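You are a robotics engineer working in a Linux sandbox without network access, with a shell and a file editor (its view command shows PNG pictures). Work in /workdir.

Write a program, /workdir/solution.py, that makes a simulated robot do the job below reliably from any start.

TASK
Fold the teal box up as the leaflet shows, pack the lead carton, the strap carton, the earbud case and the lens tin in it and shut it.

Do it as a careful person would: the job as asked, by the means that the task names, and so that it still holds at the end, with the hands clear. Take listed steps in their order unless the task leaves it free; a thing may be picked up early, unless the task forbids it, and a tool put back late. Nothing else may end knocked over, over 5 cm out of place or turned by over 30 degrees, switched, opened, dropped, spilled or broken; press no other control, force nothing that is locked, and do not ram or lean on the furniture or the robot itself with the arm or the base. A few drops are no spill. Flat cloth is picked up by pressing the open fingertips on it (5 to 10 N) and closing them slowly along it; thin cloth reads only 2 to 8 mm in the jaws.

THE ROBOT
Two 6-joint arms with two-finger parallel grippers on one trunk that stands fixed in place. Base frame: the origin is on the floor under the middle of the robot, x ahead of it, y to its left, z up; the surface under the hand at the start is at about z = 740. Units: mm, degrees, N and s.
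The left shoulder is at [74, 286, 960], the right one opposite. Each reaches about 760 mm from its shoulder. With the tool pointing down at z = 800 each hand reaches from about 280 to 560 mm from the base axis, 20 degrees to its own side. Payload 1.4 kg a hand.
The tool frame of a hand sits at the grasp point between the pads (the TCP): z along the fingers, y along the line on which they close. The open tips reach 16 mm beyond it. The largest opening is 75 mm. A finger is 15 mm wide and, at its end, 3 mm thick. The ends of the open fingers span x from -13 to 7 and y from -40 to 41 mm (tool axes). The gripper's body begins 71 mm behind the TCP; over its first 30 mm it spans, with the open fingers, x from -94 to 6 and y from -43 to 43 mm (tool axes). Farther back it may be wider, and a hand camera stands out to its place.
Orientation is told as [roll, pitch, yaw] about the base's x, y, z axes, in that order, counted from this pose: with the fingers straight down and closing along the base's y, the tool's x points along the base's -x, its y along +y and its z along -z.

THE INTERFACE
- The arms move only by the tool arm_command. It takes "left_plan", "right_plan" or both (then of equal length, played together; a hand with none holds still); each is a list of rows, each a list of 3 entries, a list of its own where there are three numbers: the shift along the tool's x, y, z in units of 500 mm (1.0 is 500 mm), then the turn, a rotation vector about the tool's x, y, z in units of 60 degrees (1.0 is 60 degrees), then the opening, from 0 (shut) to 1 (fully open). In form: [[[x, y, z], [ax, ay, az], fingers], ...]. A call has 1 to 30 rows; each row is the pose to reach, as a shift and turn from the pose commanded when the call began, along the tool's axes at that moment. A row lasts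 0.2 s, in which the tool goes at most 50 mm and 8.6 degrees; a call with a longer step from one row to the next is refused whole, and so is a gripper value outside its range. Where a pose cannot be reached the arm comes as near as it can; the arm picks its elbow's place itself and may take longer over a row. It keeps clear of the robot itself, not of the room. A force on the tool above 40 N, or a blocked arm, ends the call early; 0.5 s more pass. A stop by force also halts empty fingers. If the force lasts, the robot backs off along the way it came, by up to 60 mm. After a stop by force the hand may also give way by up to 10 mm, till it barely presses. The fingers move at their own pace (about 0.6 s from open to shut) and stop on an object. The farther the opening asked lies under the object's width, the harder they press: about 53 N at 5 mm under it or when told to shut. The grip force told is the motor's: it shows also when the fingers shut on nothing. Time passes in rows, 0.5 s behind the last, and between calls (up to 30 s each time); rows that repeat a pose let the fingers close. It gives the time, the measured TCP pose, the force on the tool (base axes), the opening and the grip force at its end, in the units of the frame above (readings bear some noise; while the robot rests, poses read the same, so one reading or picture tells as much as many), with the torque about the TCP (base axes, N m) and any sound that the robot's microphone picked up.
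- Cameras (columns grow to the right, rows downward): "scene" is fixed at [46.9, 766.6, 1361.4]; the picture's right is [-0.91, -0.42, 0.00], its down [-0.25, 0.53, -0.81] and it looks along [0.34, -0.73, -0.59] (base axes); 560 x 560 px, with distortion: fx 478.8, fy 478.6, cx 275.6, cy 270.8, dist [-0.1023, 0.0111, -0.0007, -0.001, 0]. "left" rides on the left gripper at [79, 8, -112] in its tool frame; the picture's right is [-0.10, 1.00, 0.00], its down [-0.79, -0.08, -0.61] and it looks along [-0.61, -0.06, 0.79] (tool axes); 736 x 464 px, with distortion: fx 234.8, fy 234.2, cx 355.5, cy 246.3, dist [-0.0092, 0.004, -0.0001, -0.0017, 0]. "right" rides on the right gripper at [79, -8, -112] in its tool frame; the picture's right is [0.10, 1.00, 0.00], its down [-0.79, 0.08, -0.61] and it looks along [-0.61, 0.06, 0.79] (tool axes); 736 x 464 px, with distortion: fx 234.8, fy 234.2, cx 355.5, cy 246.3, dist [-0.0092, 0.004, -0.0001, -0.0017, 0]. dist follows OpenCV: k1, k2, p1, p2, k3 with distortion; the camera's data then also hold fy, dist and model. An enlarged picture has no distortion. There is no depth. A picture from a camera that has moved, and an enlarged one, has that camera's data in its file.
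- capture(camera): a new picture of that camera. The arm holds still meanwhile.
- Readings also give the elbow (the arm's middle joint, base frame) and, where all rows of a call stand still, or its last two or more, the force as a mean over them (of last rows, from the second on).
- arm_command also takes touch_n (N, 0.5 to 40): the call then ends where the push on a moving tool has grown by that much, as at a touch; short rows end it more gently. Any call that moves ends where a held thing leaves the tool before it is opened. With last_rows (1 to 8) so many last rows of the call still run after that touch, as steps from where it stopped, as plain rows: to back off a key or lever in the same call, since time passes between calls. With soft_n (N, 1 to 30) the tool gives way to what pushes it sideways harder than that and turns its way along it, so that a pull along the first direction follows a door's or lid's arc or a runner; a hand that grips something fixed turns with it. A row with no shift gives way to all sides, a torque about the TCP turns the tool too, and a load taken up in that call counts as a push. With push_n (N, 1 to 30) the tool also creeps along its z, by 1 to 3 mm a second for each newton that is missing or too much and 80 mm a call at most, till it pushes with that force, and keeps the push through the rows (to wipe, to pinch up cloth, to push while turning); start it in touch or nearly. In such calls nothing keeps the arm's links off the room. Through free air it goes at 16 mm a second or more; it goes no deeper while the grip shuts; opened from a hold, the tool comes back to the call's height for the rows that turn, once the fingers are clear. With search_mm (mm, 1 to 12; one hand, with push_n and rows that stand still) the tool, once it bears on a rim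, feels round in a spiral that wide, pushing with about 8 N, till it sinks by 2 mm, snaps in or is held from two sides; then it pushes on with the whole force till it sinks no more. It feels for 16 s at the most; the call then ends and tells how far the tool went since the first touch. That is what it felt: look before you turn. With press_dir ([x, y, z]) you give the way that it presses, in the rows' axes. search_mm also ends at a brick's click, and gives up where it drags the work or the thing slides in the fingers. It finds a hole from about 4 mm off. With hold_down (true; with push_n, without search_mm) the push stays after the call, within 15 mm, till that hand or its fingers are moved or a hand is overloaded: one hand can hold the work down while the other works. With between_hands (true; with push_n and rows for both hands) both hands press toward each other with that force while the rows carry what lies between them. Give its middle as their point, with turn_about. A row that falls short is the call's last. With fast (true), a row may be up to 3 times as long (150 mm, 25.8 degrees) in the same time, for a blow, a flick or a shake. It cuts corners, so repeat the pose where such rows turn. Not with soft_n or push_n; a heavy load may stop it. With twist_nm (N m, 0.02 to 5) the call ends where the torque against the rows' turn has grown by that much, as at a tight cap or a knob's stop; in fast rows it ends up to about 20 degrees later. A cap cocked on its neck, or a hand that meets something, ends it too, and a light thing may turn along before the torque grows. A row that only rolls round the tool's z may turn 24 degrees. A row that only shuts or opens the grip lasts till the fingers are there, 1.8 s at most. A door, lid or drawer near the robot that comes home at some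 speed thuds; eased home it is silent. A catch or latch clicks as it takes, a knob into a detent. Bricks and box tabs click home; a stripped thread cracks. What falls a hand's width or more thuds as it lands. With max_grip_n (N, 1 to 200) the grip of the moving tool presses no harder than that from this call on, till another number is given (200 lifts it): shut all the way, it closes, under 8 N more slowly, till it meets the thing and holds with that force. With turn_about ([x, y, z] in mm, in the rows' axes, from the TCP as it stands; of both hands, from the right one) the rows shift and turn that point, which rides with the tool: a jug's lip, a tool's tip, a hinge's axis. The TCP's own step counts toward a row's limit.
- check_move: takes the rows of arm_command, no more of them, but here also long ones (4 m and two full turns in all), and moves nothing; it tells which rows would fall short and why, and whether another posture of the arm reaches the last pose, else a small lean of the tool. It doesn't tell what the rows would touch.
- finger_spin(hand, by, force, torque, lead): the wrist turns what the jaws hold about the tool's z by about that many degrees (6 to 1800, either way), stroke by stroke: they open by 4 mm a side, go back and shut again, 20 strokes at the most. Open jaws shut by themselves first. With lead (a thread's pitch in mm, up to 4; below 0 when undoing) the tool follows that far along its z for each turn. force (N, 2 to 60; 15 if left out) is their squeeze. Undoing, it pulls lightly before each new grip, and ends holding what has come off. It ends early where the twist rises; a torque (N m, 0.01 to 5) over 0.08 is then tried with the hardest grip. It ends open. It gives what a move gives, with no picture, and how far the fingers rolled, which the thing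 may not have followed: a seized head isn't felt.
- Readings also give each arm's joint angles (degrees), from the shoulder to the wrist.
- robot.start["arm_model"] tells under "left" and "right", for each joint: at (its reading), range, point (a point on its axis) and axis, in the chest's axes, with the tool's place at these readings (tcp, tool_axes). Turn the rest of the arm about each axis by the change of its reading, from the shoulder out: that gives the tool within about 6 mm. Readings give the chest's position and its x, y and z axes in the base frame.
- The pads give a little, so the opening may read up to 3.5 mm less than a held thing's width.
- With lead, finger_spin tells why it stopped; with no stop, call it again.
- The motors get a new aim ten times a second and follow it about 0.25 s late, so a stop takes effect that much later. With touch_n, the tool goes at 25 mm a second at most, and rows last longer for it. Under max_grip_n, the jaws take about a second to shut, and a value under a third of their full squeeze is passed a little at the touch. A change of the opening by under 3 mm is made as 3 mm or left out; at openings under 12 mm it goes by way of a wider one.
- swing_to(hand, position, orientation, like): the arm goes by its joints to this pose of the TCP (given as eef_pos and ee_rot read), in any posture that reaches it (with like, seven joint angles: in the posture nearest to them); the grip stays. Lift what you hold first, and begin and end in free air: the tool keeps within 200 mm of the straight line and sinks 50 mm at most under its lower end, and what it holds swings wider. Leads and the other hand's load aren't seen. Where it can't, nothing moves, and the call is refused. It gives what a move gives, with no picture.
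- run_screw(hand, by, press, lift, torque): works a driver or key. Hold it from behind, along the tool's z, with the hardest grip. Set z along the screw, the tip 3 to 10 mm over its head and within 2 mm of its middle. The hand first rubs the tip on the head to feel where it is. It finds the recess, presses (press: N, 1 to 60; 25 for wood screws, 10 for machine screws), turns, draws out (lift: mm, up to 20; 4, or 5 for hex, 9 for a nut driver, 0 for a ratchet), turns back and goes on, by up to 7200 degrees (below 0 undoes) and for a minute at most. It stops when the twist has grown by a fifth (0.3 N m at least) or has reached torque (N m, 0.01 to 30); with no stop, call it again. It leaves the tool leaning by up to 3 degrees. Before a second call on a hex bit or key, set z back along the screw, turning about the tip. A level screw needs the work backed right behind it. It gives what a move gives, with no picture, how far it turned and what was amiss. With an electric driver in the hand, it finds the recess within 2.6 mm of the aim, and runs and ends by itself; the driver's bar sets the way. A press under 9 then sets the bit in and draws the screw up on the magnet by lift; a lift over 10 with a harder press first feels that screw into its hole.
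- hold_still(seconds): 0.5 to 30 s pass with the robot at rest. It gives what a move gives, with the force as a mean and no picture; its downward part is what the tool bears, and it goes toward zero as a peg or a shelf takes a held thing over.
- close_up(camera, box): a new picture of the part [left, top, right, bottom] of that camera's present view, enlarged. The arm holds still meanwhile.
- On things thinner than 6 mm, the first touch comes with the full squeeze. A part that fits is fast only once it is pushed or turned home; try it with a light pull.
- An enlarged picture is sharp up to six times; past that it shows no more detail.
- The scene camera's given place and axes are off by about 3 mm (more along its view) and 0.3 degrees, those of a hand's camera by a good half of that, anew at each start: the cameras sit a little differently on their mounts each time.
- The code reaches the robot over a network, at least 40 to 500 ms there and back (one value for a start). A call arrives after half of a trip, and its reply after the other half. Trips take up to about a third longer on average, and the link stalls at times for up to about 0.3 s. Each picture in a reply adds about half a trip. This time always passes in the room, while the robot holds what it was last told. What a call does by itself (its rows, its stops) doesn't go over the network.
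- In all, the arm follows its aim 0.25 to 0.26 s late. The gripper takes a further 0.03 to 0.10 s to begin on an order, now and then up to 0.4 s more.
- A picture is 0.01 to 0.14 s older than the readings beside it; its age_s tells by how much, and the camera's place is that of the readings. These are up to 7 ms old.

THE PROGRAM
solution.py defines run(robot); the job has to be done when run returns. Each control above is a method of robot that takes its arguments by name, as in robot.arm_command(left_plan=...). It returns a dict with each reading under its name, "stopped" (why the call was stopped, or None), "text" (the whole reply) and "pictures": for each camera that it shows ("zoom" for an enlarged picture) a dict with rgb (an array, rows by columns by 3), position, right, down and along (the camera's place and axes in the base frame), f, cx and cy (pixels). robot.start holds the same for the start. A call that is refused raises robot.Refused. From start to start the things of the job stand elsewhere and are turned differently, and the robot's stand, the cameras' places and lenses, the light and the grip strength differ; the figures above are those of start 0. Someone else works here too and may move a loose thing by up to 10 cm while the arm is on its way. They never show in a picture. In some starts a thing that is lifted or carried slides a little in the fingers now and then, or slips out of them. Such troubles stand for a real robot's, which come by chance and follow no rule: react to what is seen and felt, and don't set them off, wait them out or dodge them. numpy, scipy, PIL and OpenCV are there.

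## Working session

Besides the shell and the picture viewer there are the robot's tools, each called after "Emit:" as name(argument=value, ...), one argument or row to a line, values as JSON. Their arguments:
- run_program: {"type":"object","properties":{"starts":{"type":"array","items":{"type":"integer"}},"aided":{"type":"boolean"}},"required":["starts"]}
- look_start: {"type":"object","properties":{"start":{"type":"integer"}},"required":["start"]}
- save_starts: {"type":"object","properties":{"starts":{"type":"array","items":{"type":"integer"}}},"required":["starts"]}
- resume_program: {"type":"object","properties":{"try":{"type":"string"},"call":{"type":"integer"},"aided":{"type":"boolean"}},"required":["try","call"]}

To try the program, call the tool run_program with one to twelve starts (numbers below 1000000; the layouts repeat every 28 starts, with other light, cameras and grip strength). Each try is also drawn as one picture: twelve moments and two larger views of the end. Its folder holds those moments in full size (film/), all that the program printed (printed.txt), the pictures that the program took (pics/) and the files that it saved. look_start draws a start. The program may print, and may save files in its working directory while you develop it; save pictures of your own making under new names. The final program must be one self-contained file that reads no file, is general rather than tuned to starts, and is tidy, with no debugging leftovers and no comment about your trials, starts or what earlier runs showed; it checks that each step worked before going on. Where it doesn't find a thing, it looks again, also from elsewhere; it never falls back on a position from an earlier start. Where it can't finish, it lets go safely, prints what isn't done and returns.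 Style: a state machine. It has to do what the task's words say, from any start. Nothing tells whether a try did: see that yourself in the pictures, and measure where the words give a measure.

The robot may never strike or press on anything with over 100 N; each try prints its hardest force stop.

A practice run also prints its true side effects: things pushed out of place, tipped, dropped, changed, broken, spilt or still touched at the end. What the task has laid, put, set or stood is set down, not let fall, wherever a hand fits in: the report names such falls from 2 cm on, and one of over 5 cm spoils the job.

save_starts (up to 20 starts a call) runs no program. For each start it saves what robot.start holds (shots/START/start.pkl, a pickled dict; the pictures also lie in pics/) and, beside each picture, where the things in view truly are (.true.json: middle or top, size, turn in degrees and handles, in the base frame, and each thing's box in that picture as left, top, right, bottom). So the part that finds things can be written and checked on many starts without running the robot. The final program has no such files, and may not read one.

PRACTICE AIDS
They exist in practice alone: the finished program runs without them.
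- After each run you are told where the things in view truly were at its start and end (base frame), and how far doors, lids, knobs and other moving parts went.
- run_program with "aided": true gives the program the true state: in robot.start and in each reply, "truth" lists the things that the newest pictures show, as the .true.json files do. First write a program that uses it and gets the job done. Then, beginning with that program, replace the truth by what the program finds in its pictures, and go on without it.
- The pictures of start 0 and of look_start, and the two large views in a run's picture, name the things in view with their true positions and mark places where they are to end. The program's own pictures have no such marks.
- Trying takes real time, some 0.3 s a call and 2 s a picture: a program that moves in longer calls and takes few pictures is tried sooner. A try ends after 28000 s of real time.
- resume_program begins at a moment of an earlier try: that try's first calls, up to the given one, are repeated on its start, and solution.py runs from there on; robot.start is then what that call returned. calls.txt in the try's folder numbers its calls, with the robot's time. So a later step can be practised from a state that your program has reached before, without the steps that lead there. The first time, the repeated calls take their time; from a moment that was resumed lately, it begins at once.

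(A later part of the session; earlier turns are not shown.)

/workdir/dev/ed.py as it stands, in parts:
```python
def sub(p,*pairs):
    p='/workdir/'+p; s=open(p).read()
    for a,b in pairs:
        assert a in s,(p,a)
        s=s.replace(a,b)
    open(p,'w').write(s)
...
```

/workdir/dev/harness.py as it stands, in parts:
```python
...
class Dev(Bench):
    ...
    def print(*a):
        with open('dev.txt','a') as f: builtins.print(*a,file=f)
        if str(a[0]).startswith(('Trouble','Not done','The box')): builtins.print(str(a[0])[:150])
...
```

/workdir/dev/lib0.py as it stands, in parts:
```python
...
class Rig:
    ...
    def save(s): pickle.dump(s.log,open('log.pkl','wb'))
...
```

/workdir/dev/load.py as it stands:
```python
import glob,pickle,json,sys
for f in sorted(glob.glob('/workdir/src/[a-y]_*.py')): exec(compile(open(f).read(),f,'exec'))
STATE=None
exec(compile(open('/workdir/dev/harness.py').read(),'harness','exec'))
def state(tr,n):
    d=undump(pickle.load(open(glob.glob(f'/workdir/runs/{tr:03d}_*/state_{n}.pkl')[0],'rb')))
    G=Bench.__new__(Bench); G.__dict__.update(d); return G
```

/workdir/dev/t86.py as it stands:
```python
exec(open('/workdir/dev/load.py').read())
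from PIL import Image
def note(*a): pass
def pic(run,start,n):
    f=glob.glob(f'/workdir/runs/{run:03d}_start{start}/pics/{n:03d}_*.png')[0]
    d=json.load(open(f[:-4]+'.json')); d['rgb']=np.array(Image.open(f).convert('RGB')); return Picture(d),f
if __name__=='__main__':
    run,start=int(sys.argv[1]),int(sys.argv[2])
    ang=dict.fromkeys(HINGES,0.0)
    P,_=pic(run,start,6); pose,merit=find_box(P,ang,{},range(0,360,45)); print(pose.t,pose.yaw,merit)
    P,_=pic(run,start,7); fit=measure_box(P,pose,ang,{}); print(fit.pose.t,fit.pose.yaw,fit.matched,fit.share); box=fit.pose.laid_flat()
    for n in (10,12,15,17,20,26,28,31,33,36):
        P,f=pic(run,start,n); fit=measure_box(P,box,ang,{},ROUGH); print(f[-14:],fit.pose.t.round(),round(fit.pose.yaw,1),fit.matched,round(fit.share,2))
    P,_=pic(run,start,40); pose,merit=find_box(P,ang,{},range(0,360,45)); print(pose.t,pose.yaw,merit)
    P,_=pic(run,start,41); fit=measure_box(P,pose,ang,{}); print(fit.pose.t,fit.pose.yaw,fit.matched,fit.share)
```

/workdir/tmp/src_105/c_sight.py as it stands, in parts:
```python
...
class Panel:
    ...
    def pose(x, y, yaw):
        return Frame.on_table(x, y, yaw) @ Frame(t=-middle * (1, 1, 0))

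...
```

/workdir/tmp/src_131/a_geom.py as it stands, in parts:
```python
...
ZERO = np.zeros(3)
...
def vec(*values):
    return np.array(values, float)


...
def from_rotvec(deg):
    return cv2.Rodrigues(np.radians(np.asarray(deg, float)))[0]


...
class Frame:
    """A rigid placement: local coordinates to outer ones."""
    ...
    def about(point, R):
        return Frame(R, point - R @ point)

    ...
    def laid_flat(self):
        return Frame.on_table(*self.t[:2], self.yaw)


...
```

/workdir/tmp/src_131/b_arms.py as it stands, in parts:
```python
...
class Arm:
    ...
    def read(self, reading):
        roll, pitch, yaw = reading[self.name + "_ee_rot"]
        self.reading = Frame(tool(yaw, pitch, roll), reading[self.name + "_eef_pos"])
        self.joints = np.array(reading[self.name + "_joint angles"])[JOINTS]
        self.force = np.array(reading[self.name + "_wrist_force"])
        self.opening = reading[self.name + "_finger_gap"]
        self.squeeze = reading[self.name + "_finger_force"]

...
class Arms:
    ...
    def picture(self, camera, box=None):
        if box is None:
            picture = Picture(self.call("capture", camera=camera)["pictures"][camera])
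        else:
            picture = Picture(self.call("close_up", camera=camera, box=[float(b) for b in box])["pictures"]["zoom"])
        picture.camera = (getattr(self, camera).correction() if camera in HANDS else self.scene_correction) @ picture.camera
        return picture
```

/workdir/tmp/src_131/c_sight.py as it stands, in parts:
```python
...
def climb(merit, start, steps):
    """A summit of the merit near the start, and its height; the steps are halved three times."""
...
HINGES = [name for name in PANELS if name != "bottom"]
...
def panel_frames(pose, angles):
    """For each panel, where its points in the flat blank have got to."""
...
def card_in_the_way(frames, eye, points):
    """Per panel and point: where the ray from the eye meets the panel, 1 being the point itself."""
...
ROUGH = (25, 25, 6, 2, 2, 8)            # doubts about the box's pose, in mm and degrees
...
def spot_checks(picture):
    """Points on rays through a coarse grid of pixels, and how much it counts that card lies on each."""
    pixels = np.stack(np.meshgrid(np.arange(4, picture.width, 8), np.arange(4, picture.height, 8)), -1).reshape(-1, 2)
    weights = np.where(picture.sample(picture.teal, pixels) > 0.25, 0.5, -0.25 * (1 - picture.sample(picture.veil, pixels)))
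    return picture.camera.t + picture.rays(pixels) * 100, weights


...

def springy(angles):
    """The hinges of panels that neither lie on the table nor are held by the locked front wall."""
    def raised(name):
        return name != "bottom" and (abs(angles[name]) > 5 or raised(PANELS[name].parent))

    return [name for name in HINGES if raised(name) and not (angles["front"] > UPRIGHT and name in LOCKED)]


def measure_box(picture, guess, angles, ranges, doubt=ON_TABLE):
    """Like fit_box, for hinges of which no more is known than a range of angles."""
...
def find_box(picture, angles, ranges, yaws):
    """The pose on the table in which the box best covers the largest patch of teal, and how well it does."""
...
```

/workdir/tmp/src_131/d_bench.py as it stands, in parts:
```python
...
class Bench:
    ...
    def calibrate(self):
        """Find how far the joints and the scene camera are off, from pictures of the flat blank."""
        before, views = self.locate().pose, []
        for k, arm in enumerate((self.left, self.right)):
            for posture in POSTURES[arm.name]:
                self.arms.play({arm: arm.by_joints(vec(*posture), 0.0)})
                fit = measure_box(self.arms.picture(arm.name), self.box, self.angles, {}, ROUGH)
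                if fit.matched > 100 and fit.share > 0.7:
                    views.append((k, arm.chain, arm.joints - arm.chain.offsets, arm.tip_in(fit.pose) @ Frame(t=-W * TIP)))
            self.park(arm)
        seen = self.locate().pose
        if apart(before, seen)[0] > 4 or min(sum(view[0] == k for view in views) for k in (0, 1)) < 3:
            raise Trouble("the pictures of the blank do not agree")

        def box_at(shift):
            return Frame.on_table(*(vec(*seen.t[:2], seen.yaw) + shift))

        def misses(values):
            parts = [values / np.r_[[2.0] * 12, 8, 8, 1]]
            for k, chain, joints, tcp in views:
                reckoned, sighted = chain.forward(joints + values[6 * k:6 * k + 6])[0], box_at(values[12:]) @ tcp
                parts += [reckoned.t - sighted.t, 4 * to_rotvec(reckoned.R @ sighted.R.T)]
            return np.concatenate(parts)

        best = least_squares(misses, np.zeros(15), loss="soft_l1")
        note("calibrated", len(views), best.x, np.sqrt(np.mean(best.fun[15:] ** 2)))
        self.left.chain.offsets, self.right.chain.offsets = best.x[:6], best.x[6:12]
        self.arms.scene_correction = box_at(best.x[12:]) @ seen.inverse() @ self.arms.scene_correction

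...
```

View /workdir/tmp/a.png

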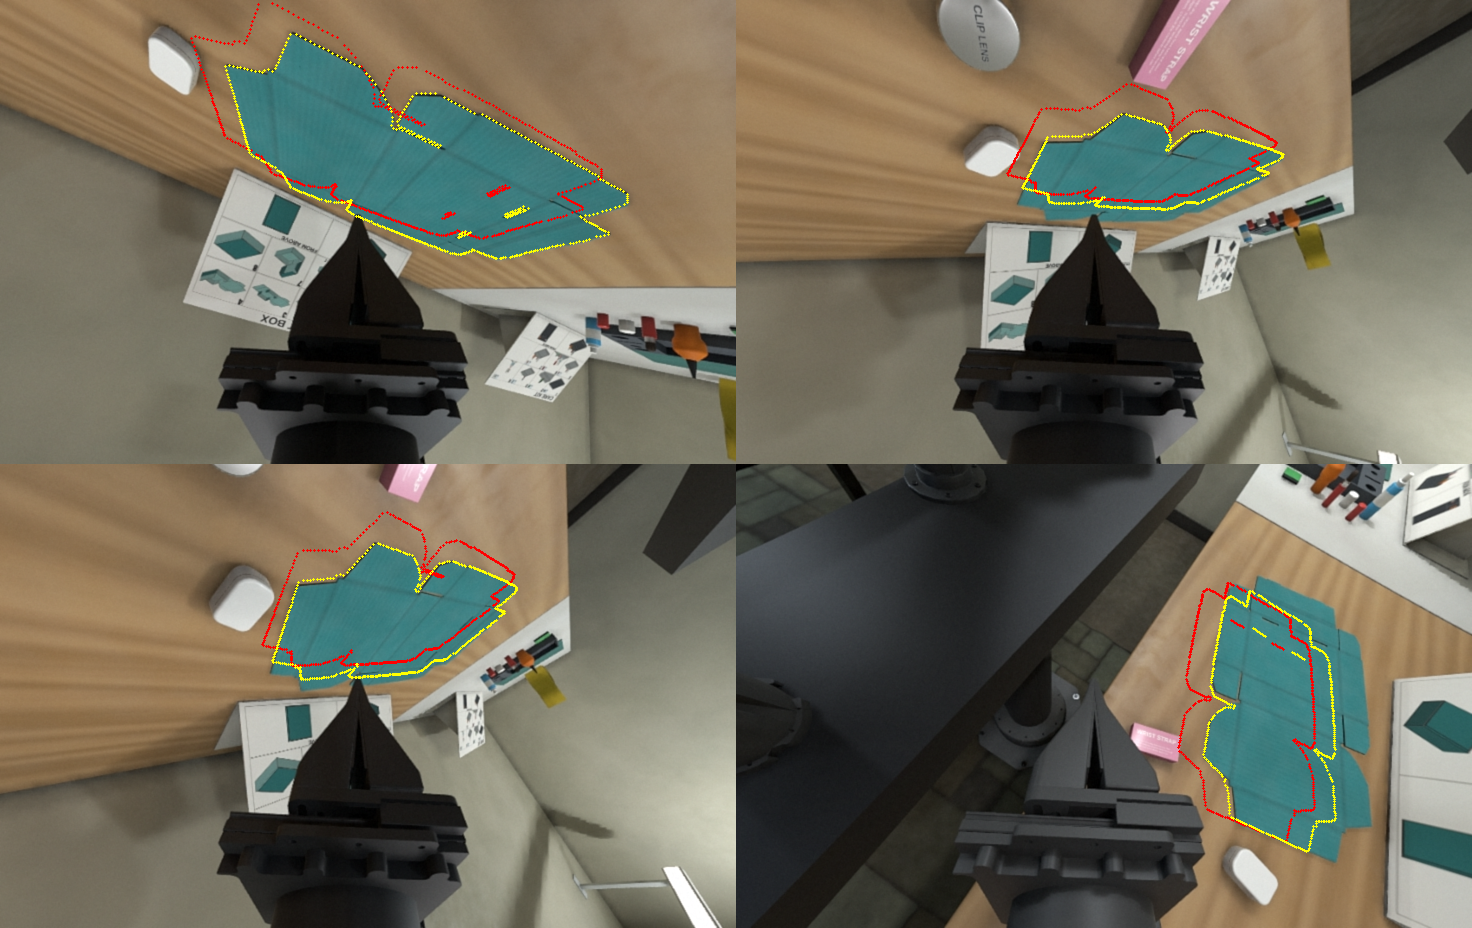

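```bash
cd /workdir && python3 - <<'EOF'
exec(open('/workdir/dev/ed.py').read())
import inspect
print(open('/workdir/dev/ed.py').read())
EOF
python3 - <<'EOF'
p='/workdir/src/c_sight.py'
s=open(p).read()
old='''def springy(angles):'''
new='''def aligned(picture, pose, angles):
    """The pose, turned about the camera till the box best covers the teal; that camera may point some degrees off."""
    eye, (points, weights) = picture.camera.t, spot_checks(picture)

    def turned(*rotation):
        return Frame.about(eye, from_rotvec(vec(*rotation))) @ pose

    def merit(*rotation):
        return weights @ np.isfinite(card_in_the_way(panel_frames(turned(*rotation), angles), eye, points)).any(0)

    return turned(*climb(merit, ZERO, (3, 3, 3))[0])


def springy(angles):'''
assert s.count(old)==1
open(p,'w').write(s.replace(old,new))
EOF
cat > dev/t88.py <<'EOF'
__name__='x'
exec(open('/workdir/dev/t86.py').read())
import os,time
ang=dict.fromkeys(HINGES,0.0)
for d in sorted(glob.glob('/workdir/runs/'+sys.argv[1]+'_start*')):
    run,start=int(os.path.basename(d)[:3]),int(d.split('start')[-1])
    fs=sorted(os.path.basename(f)[:-4] for f in glob.glob(d+'/pics/*.png')); fs=[f for f in fs if 0<int(f.split('_')[0])<60 and len(f.split('_')[0])==3]
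    P,_=pic(run,start,int([f for f in fs if 'scene' in f][0][:3])); pose,merit=find_box(P,ang,{},range(0,360,45))
    P,_=pic(run,start,int([f for f in fs if 'zoom' in f][0][:3])); box=measure_box(P,pose,ang,{}).pose.laid_flat()
    out=[]
    for f in [f for f in fs if 'left' in f][:5]+[f for f in fs if 'right' in f][:5]:
        P,_=pic(run,start,int(f[:3])); a=measure_box(P,box,ang,{},ROUGH); t=time.time(); g=aligned(P,box,ang); t=time.time()-t; b=measure_box(P,g,ang,{},ROUGH)
        out.append(f'{a.share:.2f}>{b.share:.2f}/{np.linalg.norm(a.pose.t-b.pose.t):.0f}')
    print(start,*out,f'{t:.1f}s',flush=True)
EOF
(python3 dev/t88.py 131 > tmp/o1.txt &  python3 dev/t88.py 123 > tmp/o2.txt; wait); cat tmp/o1.txt tmp/o2.txt
```

```text
def sub(p,*pairs):
    p='/workdir/'+p; s=open(p).read()
    for a,b in pairs:
        assert a in s,(p,a)
        s=s.replace(a,b)
    open(p,'w').write(s)
def cut(p,a,b,new):
    p='/workdir/'+p; s=open(p).read(); i=s.index(a); j=s.index(b,i+1) if b else len(s)
    open(p,'w').write(s[:i]+new+s[j:])

108 0.95>0.95/3 0.97>0.99/2 0.97>0.96/0 0.96>0.97/0 0.99>1.00/0 0.97>0.96/1 0.93>0.93/1 0.97>0.97/1 0.95>0.95/2 0.93>0.95/4 0.3s
109 0.93>0.93/0 1.00>1.00/0 0.97>0.97/0 0.97>0.98/0 1.00>1.00/0 0.93>0.93/0 0.93>0.93/0 0.94>0.94/0 0.95>0.95/0 0.91>0.91/0 0.4s
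110 0.97>0.97/0 0.96>0.96/0 0.99>0.98/0 0.95>0.96/0 1.00>0.99/0 0.97>0.97/0 0.93>0.93/0 0.96>0.96/0 0.95>0.95/0 0.97>0.97/0 0.3s
111 0.99>0.99/0 1.00>1.00/0 1.00>1.00/0 1.00>1.00/0 1.00>1.00/0 0.98>0.98/0 0.94>0.93/0 0.94>0.94/0 0.94>0.94/0 0.99>0.99/0 0.5s
112 0.96>0.96/0 0.98>0.99/0 1.00>0.98/0 0.94>0.95/0 1.00>1.00/0 0.98>0.98/0 0.92>0.92/0 0.90>0.91/0 0.92>0.93/0 0.98>0.98/0 0.4s
113 0.98>0.98/0 1.00>1.00/0 1.00>1.00/0 1.00>1.00/0 1.00>1.00/0 0.95>0.95/0 0.96>0.96/1 0.96>0.96/1 0.96>0.96/1 0.96>0.95/1 0.3s
114 0.92>0.92/0 0.99>0.99/0 1.00>0.99/0 0.98>0.98/0 0.99>0.99/0 0.90>0.89/0 0.94>0.95/0 0.88>0.88/0 0.91>0.91/0 0.95>0.94/0 0.4s
115 0.97>0.97/0 0.99>0.99/0 0.98>0.99/0 0.98>0.98/0 0.95>0.95/0 0.96>0.96/0 0.94>0.94/1 0.93>0.93/0 0.94>0.94/1 0.98>0.98/1 0.3s
116 0.94>0.94/0 0.97>0.97/0 0.97>0.97/0 0.95>0.95/0 0.96>0.96/0 0.89>0.89/0 0.87>0.87/0 0.86>0.86/0 0.89>0.88/0 0.96>0.96/0 0.2s
117 0.97>0.98/0 0.99>0.99/0 0.99>0.99/0 0.97>0.96/0 1.00>0.99/0 0.98>0.98/0 0.92>0.93/0 0.94>0.93/0 0.94>0.93/0 1.00>1.00/0 0.4s
118 0.98>0.98/0 1.00>1.00/0 0.97>0.97/0 0.95>0.95/0 0.99>0.99/0 0.92>0.93/0 0.96>0.96/0 0.97>0.97/0 0.97>0.97/0 0.94>0.94/0 0.4s
119 0.94>0.94/0 0.98>0.99/0 0.99>0.99/0 0.99>0.99/0 1.00>1.00/0 0.89>0.88/0 0.36>0.99/28 0.99>0.98/0 0.47>0.99/17 0.30>0.95/48 0.6s
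100 0.98>0.98/0 0.99>0.99/0 1.00>0.99/0 1.00>1.00/0 0.99>0.99/0 0.19>0.98/22 0.89>0.89/1 0.91>0.91/0 0.88>0.88/0 0.97>0.98/1 0.4s
101 0.99>0.99/0 0.99>0.99/0 0.97>0.97/0 0.96>0.96/0 0.99>0.99/0 0.94>0.95/0 0.94>0.94/2 0.90>0.90/0 0.92>0.93/1 0.96>0.96/0 0.5s
102 0.89>0.90/0 0.98>0.98/0 1.00>1.00/0 0.97>0.97/0 1.00>1.00/0 0.97>0.97/0 1.00>1.00/0 1.00>0.98/0 0.98>0.98/0 0.96>0.96/0 0.4s
103 0.96>0.96/0 0.95>0.94/0 0.93>0.94/0 0.96>0.96/0 0.93>0.94/0 0.95>0.95/0 0.92>0.91/0 0.92>0.92/0 0.91>0.92/0 0.96>0.96/0 0.5s
104 0.91>0.90/0 0.97>0.97/0 0.95>0.98/0 0.94>0.94/1 0.93>0.94/0 0.91>0.91/0 0.94>0.94/1 0.94>0.94/0 0.94>0.94/1 0.98>0.98/0 0.4s
105 0.98>0.98/0 0.99>0.99/0 0.96>0.97/0 0.97>0.97/0 0.98>0.98/0 1.00>0.99/0 0.93>0.93/0 1.00>1.00/0 0.97>0.96/0 1.00>1.00/0 0.5s
106 0.93>0.93/0 0.94>0.94/0 0.89>0.90/0 0.94>0.94/0 0.95>0.94/0 0.98>0.98/0 0.89>0.89/0 0.82>0.83/0 0.81>0.82/0 0.92>0.93/1 0.3s
107 0.97>0.97/0 0.99>0.99/0 0.98>0.98/0 0.98>0.98/0 0.98>0.98/0 0.93>0.94/0 0.88>0.88/0 0.93>0.93/0 0.93>0.93/0 0.92>0.91/1 0.3s
96 0.98>0.98/0 0.99>1.00/0 0.99>1.00/0 0.99>0.99/0 1.00>1.00/0 0.98>0.98/0 0.93>0.93/0 0.90>0.90/0 0.93>0.93/0 1.00>1.00/0 0.2s
97 0.94>0.94/0 0.97>0.97/0 0.99>0.99/0 1.00>1.00/0 0.97>0.99/0 0.98>0.98/0 0.90>0.90/0 0.90>0.90/0 0.90>0.90/0 0.94>0.94/0 0.3s
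98 0.94>0.94/0 0.83>0.84/0 0.94>0.94/0 0.88>0.86/0 0.97>0.96/0 0.24>0.91/41 0.90>0.92/1 0.95>0.95/0 0.95>0.95/0 0.96>0.95/1 0.3s
99 0.92>0.93/0 0.98>0.98/0 0.97>0.97/0 1.00>0.99/0 0.97>0.97/0 0.95>0.95/0 0.35>0.98/53 0.93>0.94/0 0.96>0.96/0 0.97>0.97/0 0.4s
```

```bash
cd /workdir && python3 - <<'EOF'
exec(open('/workdir/dev/ed.py').read())
sub('src/d_bench.py',("""                fit = measure_box(self.arms.picture(arm.name), self.box, self.angles, {}, ROUGH)
""","""                picture = self.arms.picture(arm.name)
                fit = measure_box(picture, aligned(picture, self.box, self.angles), self.angles, {}, ROUGH)
"""))
EOF
cat > dev/ends.py <<'EOF'
import sys,glob,os
from PIL import Image,ImageDraw
run=sys.argv[1]
ds=sorted(glob.glob(f'/workdir/runs/{run}_start*'),key=lambda d:int(d.split('start')[-1]))
W=380
o=Image.new('RGB',(W*4,W*((len(ds)+3)//4)))
for k,d in enumerate(ds):
    f=sorted(glob.glob(d+'/pics/*_zoom.png'),key=lambda f:int(os.path.basename(f).split('_')[0]))[-1]
    im=Image.open(f).convert('RGB').resize((W,W)); ImageDraw.Draw(im).text((5,5),d.split('_')[-1]+' '+os.path.basename(f),fill=(255,255,0))
    o.paste(im,(W*(k%4),W*(k//4)))
o.save('/workdir/tmp/a.png')
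EOF
python3 dev/ends.py 131; ls runs/131_start109/film
```

```text
00_0s.png
01_86s.png
02_220s.png
03_547s.png
04_743s.png
05_968s.png
06_1169s.png
07_1379s.png
08_1543s.png
09_1736s.png
10_2033s.png
11_2365s.png
```

View /workdir/tmp/a.png

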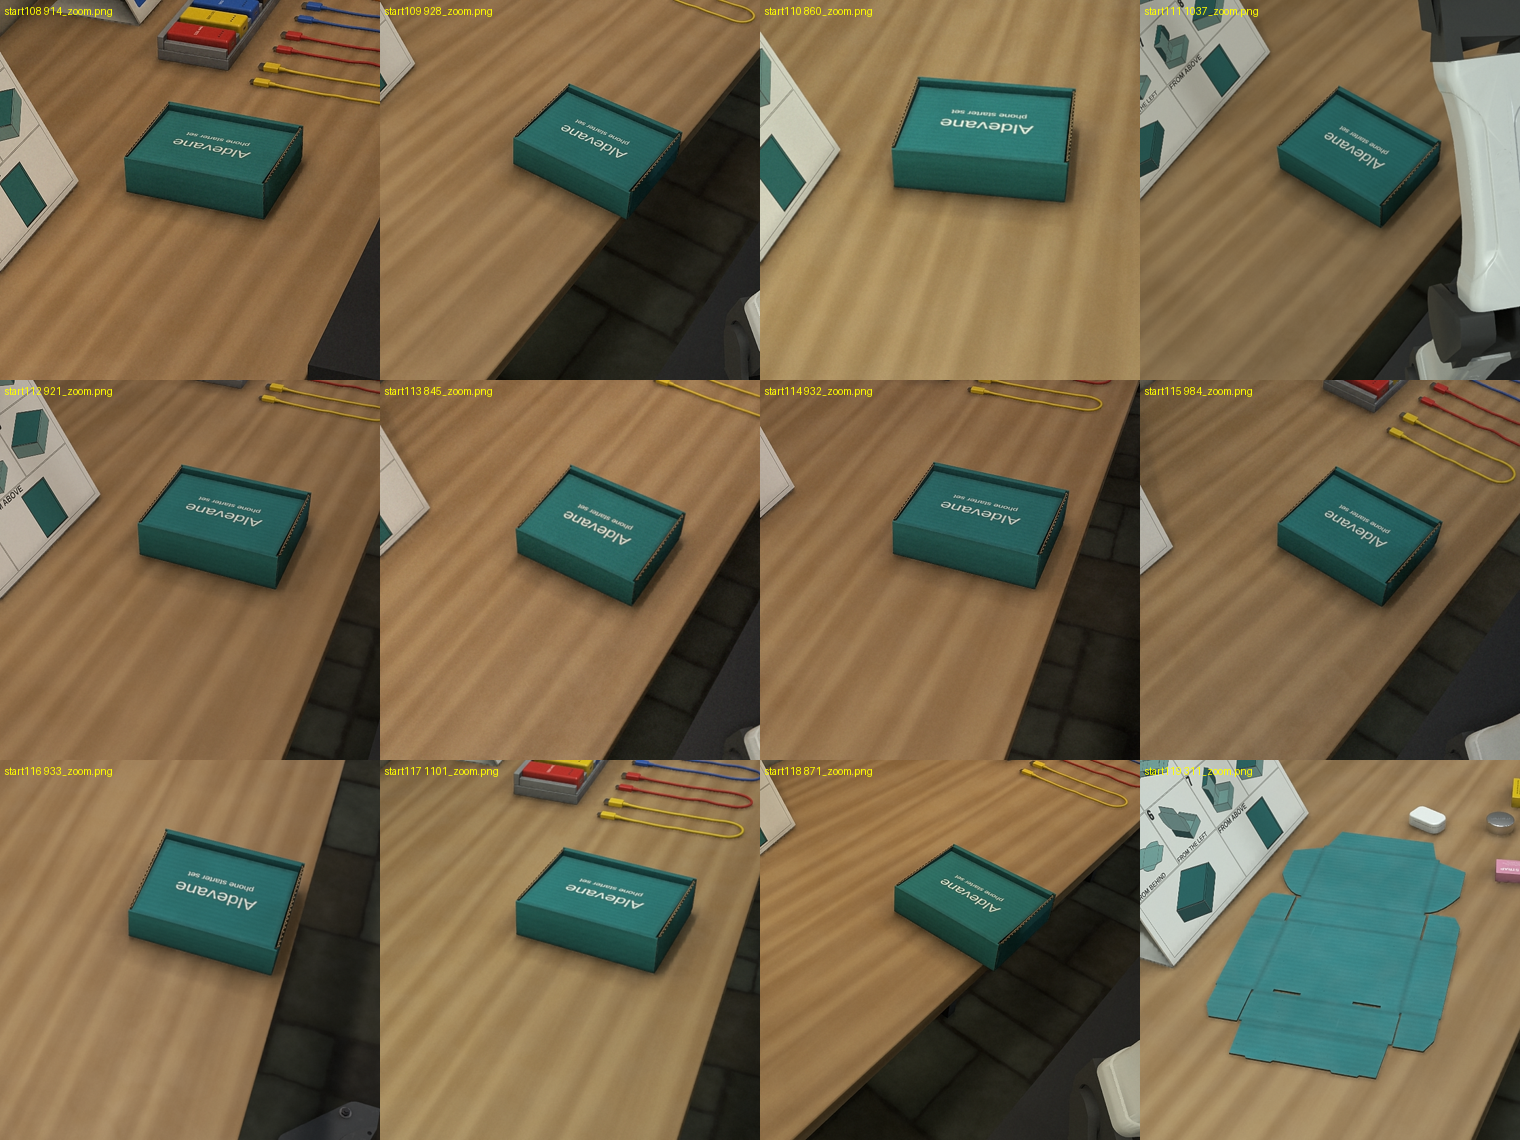

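```bash
cd /workdir && cat > dev/stock.py <<'EOF'
# last picture of the right hand in which all four things show inside the open box
__name__='x'
exec(open('/workdir/dev/t86.py').read())
import os
from PIL import ImageDraw
ds=sorted(glob.glob(f'/workdir/runs/{sys.argv[1]}_start*'),key=lambda d:int(d.split('start')[-1]))
o=Image.new('RGB',(490*3,310*((len(ds)+2)//3)))
for k,d in enumerate(ds):
    fs=sorted(glob.glob(d+'/pics/*_right.png'),key=lambda f:int(os.path.basename(f).split('_')[0]))
    best=None
    for f in fs[::-1][:60]:
        j=json.load(open(f[:-4]+'.json')); p=j['position']; a=j['along']
        if 300<p[0]<400 and -90<p[1]<0 and 940<p[2]<985 and a[0]>0.4 and abs(a[1])<0.25: best=f; break
    if best:
        im=Image.open(best).convert('RGB').crop((110,0,600,310)); ImageDraw.Draw(im).text((5,5),d.split('_')[-1]+' '+os.path.basename(best),fill=(255,255,0))
        o.paste(im,(490*(k%3),310*(k//3)))
o.save('/workdir/tmp/a.png')
EOF
python3 dev/stock.py 131
```

```text
(no output)
```

View /workdir/tmp/a.png

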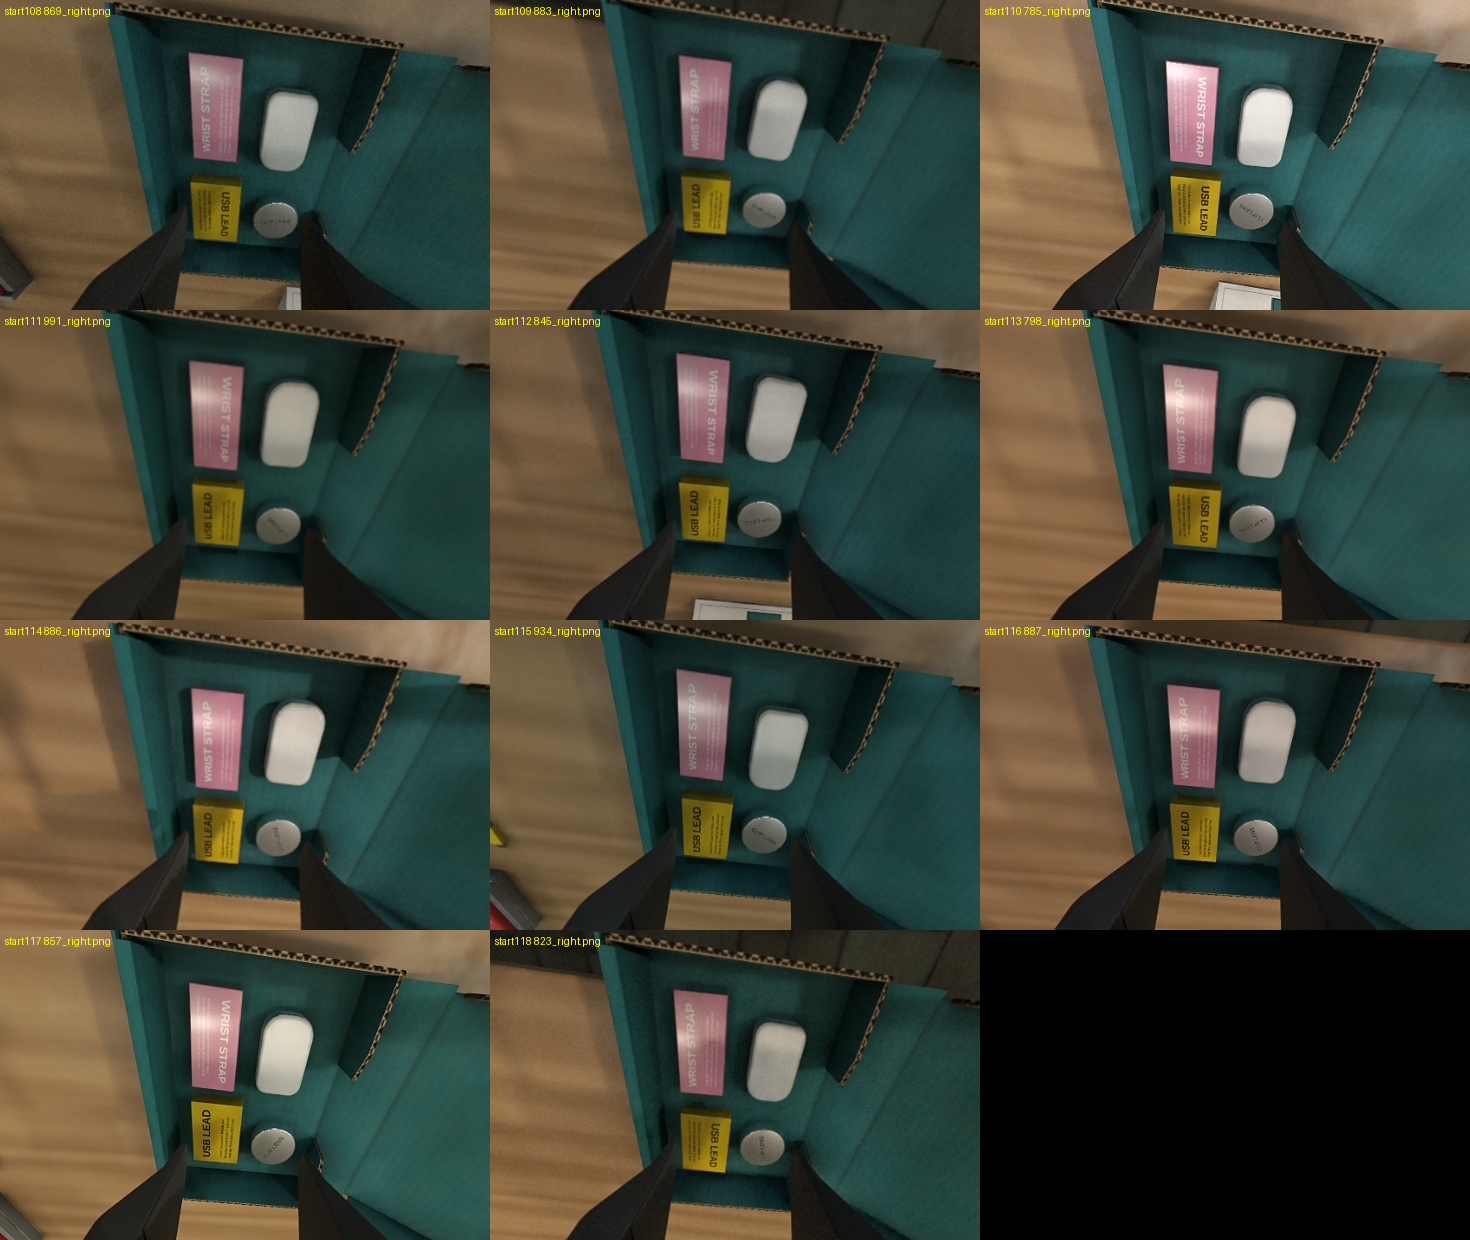

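```bash
cd /workdir && grep -n -i -E "stop|short|reach" runs/131_start115/calls.txt | head; cat runs/131_start115/printed.txt; sed -n 1,296p src/b_arms.py
```

```text
Trouble in 'fold the near side wall': a move ended early: right hand out of reach, approached as far as the arm can: row 5 (row 5: the arm would meet the robot's body; short by 5.0 mm and 0.0 degrees).
Trouble in 'fold the near side wall': a move ended early: stopped in row 3 (left hand): the force on the tool passed its limit at 40 N (the readings are from after the stop); the commanded pose is now the measured one.
The box is folded, packed and shut.
# -------------------------------------------------------------------- arms

JOINTS = [0, 1, 3, 4, 5, 6]                       # the readings that belong to moving joints
JOINT_PLAY = vec(0.27, 1.05, 0.8, 0.78, 0.78, 0.75)  # degrees by which friction holds a joint back
JOINT_SAG = vec(0.0, 0.1, 0.17, 0.05, 0.1, 0.0)
JOINT_STIFFNESS = vec(80, 80, 80, 11, 11, 11)     # N m / rad
STRAIGHT_ELBOW = 30.0
SPARE = vec(5, 5, 26, 6, 6, 6)                    # joint travel that a plan leaves unused
STRETCHED = vec(5, 5, 12, 4, 6, 5)                # the least of it, for a hand that does not push
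MOST_BEND = vec(105, 23)                          # mm and degrees by which a command may lead the tool
HULL = vec((0, 0, 0), (79, 0, -112), (-60, 0, -90), (0, 0, -185))   # TCP, camera, gripper, wrist
STAND = vec(205, 180, 230, 200)                   # how near in x these may come to the robot's stand
PARKED = vec(42, -15, 60, 0, 90, 0)               # high up, out of the scene camera's view
TIP = 16.0                                        # fingertips beyond the TCP
OPEN = 75.0

# A way point: the middle between the fingertips, the tool axes, the opening, the force that the
# hand is to exert and its point of attack seen from that middle. None keeps the last value.
At = namedtuple("At", "tip R gap push lever", defaults=(None, None, None, None, ZERO))


class Chain:
    """Kinematics of one arm, from the model that the robot tells."""

    def __init__(self, model, chest):
        self.zero = np.array(model["at"])[JOINTS]
        self.offsets = np.zeros(6)      # by which the joints truly stand beyond their readings
        self.low, self.high = np.array(model["range"], float)[JOINTS].T
        self.low[2] = STRAIGHT_ELBOW
        self.points = chest(np.array(model["point"])[JOINTS])
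        self.axes = np.array([unit(chest.R @ a) for a in np.array(model["axis"])[JOINTS]])
        axes = Rotation.from_matrix(np.array(model["tool_axes"]).T).as_matrix()
        self.tcp = chest @ Frame(axes, model["tcp"])

    def forward(self, q):
        """The TCP's frame, and each joint's point and axis."""
        R, t, points, axes = np.eye(3), ZERO, [], []
        for point, axis, angle in zip(self.points, self.axes, q + self.offsets - self.zero):
            points.append(R @ point + t)
            axes.append(R @ axis)
            Q = from_rotvec(axis * angle)
            R, t = R @ Q, t + R @ (point - Q @ point)
        return Frame(R, t) @ self.tcp, np.array(points), np.array(axes)

    def as_read(self, q):
        """The TCP's frame as the robot itself reckons it."""
        return self.forward(q - self.offsets)[0]

    def bend(self, q, load):
        """By how much the command has to lead the joints, for the fingertips to exert a load."""
        tcp, points, axes = self.forward(q)
        torque = np.cross(axes, (tcp(W * TIP) - points) / 1000) @ load[:3] + axes @ load[3:]
        bend = np.degrees(torque / JOINT_STIFFNESS)
        return bend / max(1.0, *(apart(tcp, self.forward(q + bend)[0]) / MOST_BEND))

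    def inverse(self, goal, q, margin=1.0):
        """Joint angles near q for a TCP frame, and how far they miss it."""
        for _ in range(30):
            tcp, points, axes = self.forward(q)
            miss = np.r_[goal.t - tcp.t, np.radians(to_rotvec(goal.R @ tcp.R.T)) * 200]
            if np.linalg.norm(miss) < 0.1:
                break
            J = np.vstack([np.cross(axes, tcp.t - points).T, axes.T * 200])
            step = np.degrees(np.linalg.solve(J.T @ J + 25 * np.eye(6), J.T @ miss))
            q = np.clip(q + step * min(1, 20 / np.abs(step).max()), self.low + margin, self.high - np.minimum(margin, 6))
        return q, np.linalg.norm(miss)

    def solve(self, goal, margin=1.0):
        """Like inverse, from the usual elbow-up posture."""
        shoulder = self.points[0]
        bearing = heading(goal.t - shoulder)
        roll = wrap(heading(goal.R[:, 1]) - 90 - bearing)
        mirror = np.sign(shoulder[1])
        return self.inverse(goal, vec(-mirror * bearing, 40, 95, 35, 90, np.clip(mirror * roll, -110, 110)), margin)


class Arm:
    """One arm: what it is meant to do, what it was told, and what it reads."""

    def __init__(self, name, reading):
        self.name = name
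        chest = Frame(np.array(reading["chest axes"]).T, reading["chest position"])
        self.chain = Chain(reading["arm_model"][name], chest)
        self.gap = OPEN
        self.read(reading)
        self.told, self.astray = self.reading, False
        self.start_over()

    def read(self, reading):
        roll, pitch, yaw = reading[self.name + "_ee_rot"]
        self.reading = Frame(tool(yaw, pitch, roll), reading[self.name + "_eef_pos"])
        self.joints = np.array(reading[self.name + "_joint angles"])[JOINTS]
        self.force = np.array(reading[self.name + "_wrist_force"])
        self.opening = reading[self.name + "_finger_gap"]
        self.squeeze = reading[self.name + "_finger_force"]

    def start_over(self):
        self.aim = self.joints
        self.sense, self.trim, self.load = np.zeros(6), np.zeros(6), np.zeros(6)

    def correction(self):
        """What turns a pose that the robot tells for this hand into the true one."""
        return self.chain.forward(self.joints)[0] @ self.chain.as_read(self.joints).inverse()

    def tip_in(self, frame):
        """The frame of the fingertips' middle, as measured, in the given frame."""
        return frame.inverse() @ self.correction() @ self.reading @ Frame(t=W * TIP)

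    def aim_in(self, frame):
        return frame.inverse() @ self.chain.forward(self.aim)[0] @ Frame(t=W * TIP)

    @staticmethod
    def tcp_for(frame, tip, R):
        return frame @ Frame(R, tip - TIP * R[:, 2])

    @staticmethod
    def load_for(frame, at):
        return np.r_[frame.R @ at.push, frame.R @ np.cross(at.lever, at.push) / 1000]

    def row(self, q, load, gap):
        """The pose to tell so that the soft, sticky joints come to q and exert the load."""
        self.sense = np.clip(self.sense + (q - self.aim) / 0.12, -1, 1)
        self.aim, self.load, self.gap = q, load, gap
        told = q + JOINT_PLAY * self.sense - JOINT_SAG + self.trim + self.chain.bend(q, load)
        return self.chain.as_read(np.clip(told, self.chain.low + 0.5, self.chain.high - 0.5)), gap

    def stations(self, frame, way):
        """Fingertip frame, load and opening: now and at each way point."""
        result = [(self.aim_in(frame), self.load, self.gap)]
        for at in way:
            now, load, gap = result[-1]
            if at.push is not None:
                load = self.load_for(frame, at)
            result.append((Frame(now.R if at.R is None else at.R, now.t if at.tip is None else at.tip),
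                           load, gap if at.gap is None else at.gap))
        return result

    def along(self, frame, stations, counts):
        """Joint angles, loads and openings for straight lines between the stations."""
        q, steps = self.aim, []
        for (now, load, gap), (goal, new_load, new_gap), count in zip(stations, stations[1:], counts):
            for s in np.arange(1, count + 1) / count:
                tip = between(now, goal, s)
                q, miss = self.chain.inverse(self.tcp_for(frame, tip.t, tip.R), q)
                if miss > 6:
                    raise Trouble(f"the {self.name} hand cannot reach {frame(tip.t).round()}")
                steps.append((q, load + s * (new_load - load), gap + s * (new_gap - gap) if new_gap else 0.0))
        return steps

    def reaches(self, frame, way, spare=SPARE):
        """Whether all way points are in reach, clear of the stand and with some joint travel to spare."""
        for at in way:
            goal = self.tcp_for(frame, at.tip, at.R)
            if not self.clear(goal):
                return False
            q, miss = self.chain.solve(goal, spare)
            if at.push is not None:
                goal = self.chain.forward(q + self.chain.bend(q, self.load_for(frame, at)))[0]
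            if miss > 1 or not self.clear(goal):
                return False
        return True

    @staticmethod
    def clear(tcp):
        x, _, z = tcp(HULL).T
        return (x + 0.4 * np.maximum(812 - z, 0) > STAND).all()

    def across(self, frame, at):
        """The same for a swing by the joints, through free air."""
        goal = self.tcp_for(frame, at.tip, at.R)
        q, miss = self.chain.solve(goal)
        if miss > 6:
            raise Trouble(f"the {self.name} hand cannot reach {goal.t.round()}")
        return self.by_joints(q, self.gap if at.gap is None else at.gap)

    def by_joints(self, q, gap):
        count = int(np.ceil(max(np.abs(q - self.aim) / vec(4, 4, 4, 6, 6, 7)) + 1e-6))
        return [(self.aim + s * (q - self.aim), np.zeros(6), gap) for s in np.arange(1, count + 1) / count]


class Arms:
    """Sends the motions of both arms and takes their pictures."""

    def __init__(self, robot):
        self.robot = robot
        self.left, self.right = (Arm(name, robot.start) for name in HANDS)
        self.scene_correction = WORLD
        self.clicks = 0

    def call(self, control, **arguments):
        try:
            reply = getattr(self.robot, control)(**arguments)
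        except self.robot.Refused as refusal:
            raise Trouble(f"the robot refused: {refusal}") from None
        if "left_eef_pos" in reply:
            self.left.read(reply)
            self.right.read(reply)
        self.clicks += str(reply.get("heard")).count("click")
        return reply

    def move(self, frame, ways, speed=20.0, spin=6.0, **options):
        """Lead the arms of the dict through their way points, in step; speeds are per row."""
        stations = {arm: arm.stations(frame, way) for arm, way in ways.items()}
        counts = np.ones(max(map(len, ways.values())), int)
        for own in stations.values():
            for k, ((now, load, _), (goal, new_load, _)) in enumerate(zip(own, own[1:])):
                shift, swing = apart(now, goal)
                rows = max(shift / speed, swing / spin, np.linalg.norm((new_load - load)[:3]) / 5)
                counts[k] = max(counts[k], np.ceil(rows - 1e-3))
        self.play({arm: arm.along(frame, own, counts) for arm, own in stations.items()}, **options)

    def swing(self, frame, goals):
        self.play({arm: arm.across(frame, at) for arm, at in goals.items()})

    def settle(self, arm):
        """Take out what the joints' friction has left of a move."""
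        miss = arm.aim - arm.joints
        off = np.abs(miss) > vec(0.12, 0.12, 0.15, 0.35, 0.35, 0.6)
        if off.any():
            onward = off & (miss * arm.sense > 0.9 * np.abs(miss))
            arm.trim = np.where(onward, miss, 0.0)
            arm.sense = np.where(off, np.sign(miss), arm.sense)
            self.play({arm: [(arm.aim, arm.load, arm.gap)] * 2})
            arm.trim = np.zeros(6)

    def play(self, steps, **options):
        self.send({arm: [arm.row(*step) for step in own] for arm, own in self.eased(steps).items()}, options)

    def send(self, poses, options, goes=4):
        """Tell poses and openings; that card slips from between open fingers is no reason to give up."""
        rows = self.short_rows(poses)
        while rows:
            part, plans = rows[:30], {}
            for arm in poses:
                back = arm.told.inverse()
                plans[arm.name + "_plan"] = [[(back(pose.t) / 500).tolist(), (to_rotvec(back.R @ pose.R) / 60).tolist(),
                                              float(np.clip(gap / OPEN, 0, 1))]
                                             for pose, gap in (row[arm] for row in part)]
            reply = self.call("arm_command", **plans, **options)
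            why = reply["stopped"] or next((line for line in reply["text"].splitlines() if "out of reach" in line), None)
            if why:
                idle = {arm: [(arm.told, arm.gap)] for arm in (self.left, self.right) if arm not in poses and reply["stopped"]}
                for arm in (*poses, *idle):     # a stop makes both arms forget what they were told
                    arm.told, arm.astray = arm.reading, True
                slip = re.search(r"row (\d+) \((\w+) hand\): the held thing left", why)
                if not (goes and slip):
                    raise Trouble(f"a move ended early: {why}")
                hand, rest = getattr(self, slip[2]), rows[min(int(slip[1]), len(part)) - 1:]
                if min(hand.opening, rest[0][hand][1] if hand in poses else hand.gap) <= 6:
                    raise Trouble(f"the {hand.name} hand has lost what it held")
                if idle:
                    self.send(idle, {}, 0)
                return self.send({arm: [row[arm] for row in rest] for arm in poses}, options, goes - 1)
            for arm in poses:
                arm.told = part[-1][arm][0]
            rows = rows[30:]

    def anchor(self, arm):
        """Tell the arm its pose outright, so that both agree on it after a move that ended early."""
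        roll, pitch, yaw = Rotation.from_matrix(arm.told.R @ TOOL_DOWN).as_euler("xyz", degrees=True)
        arm.astray = False
        self.call("swing_to", hand=arm.name, position=arm.told.t.tolist(), orientation=[roll, pitch, yaw])

    @staticmethod
    def eased(steps):
        """The steps, divided where a stretched arm would move its joints fast under a load."""
        last, result = {arm: (arm.aim, arm.load) for arm in steps}, {arm: [] for arm in steps}
        for k in range(max(map(len, steps.values()))):
            goal = {arm: own[min(k, len(own) - 1)] for arm, own in steps.items()}
            count = 1 + int(max(np.abs(q - last[arm][0])[1:3].max() / np.interp(q[2], (60, 100), (1.0, 3.5))
                                * (np.linalg.norm(load[:3]) > 8) for arm, (q, load, _) in goal.items()))
            for arm, (q, load, gap) in goal.items():
                result[arm] += [(q + s * (last[arm][0] - q), load + s * (last[arm][1] - load), gap)
                                for s in np.arange(count)[::-1] / count]
                last[arm] = q, load
        return result

    @staticmethod
    def short_rows(poses):
        """Rows for all arms together, none longer than the robot takes them."""
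        last, rows = {arm: arm.told for arm in poses}, []
        for k in range(max(map(len, poses.values()))):
            goal = {arm: own[min(k, len(own) - 1)] for arm, own in poses.items()}
            count = int(np.max([vec(*apart(last[arm], goal[arm][0])) / (48, 8.4) for arm in poses])) + 1
            rows += [{arm: (between(last[arm], pose, s), gap) for arm, (pose, gap) in goal.items()}
                     for s in np.arange(1, count + 1) / count]
            last = {arm: pose for arm, (pose, _) in goal.items()}
        return rows

    def picture(self, camera, box=None):
        if box is None:
            picture = Picture(self.call("capture", camera=camera)["pictures"][camera])
        else:
            picture = Picture(self.call("close_up", camera=camera, box=[float(b) for b in box])["pictures"]["zoom"])
        picture.camera = (getattr(self, camera).correction() if camera in HANDS else self.scene_correction) @ picture.camera
        return picture
```

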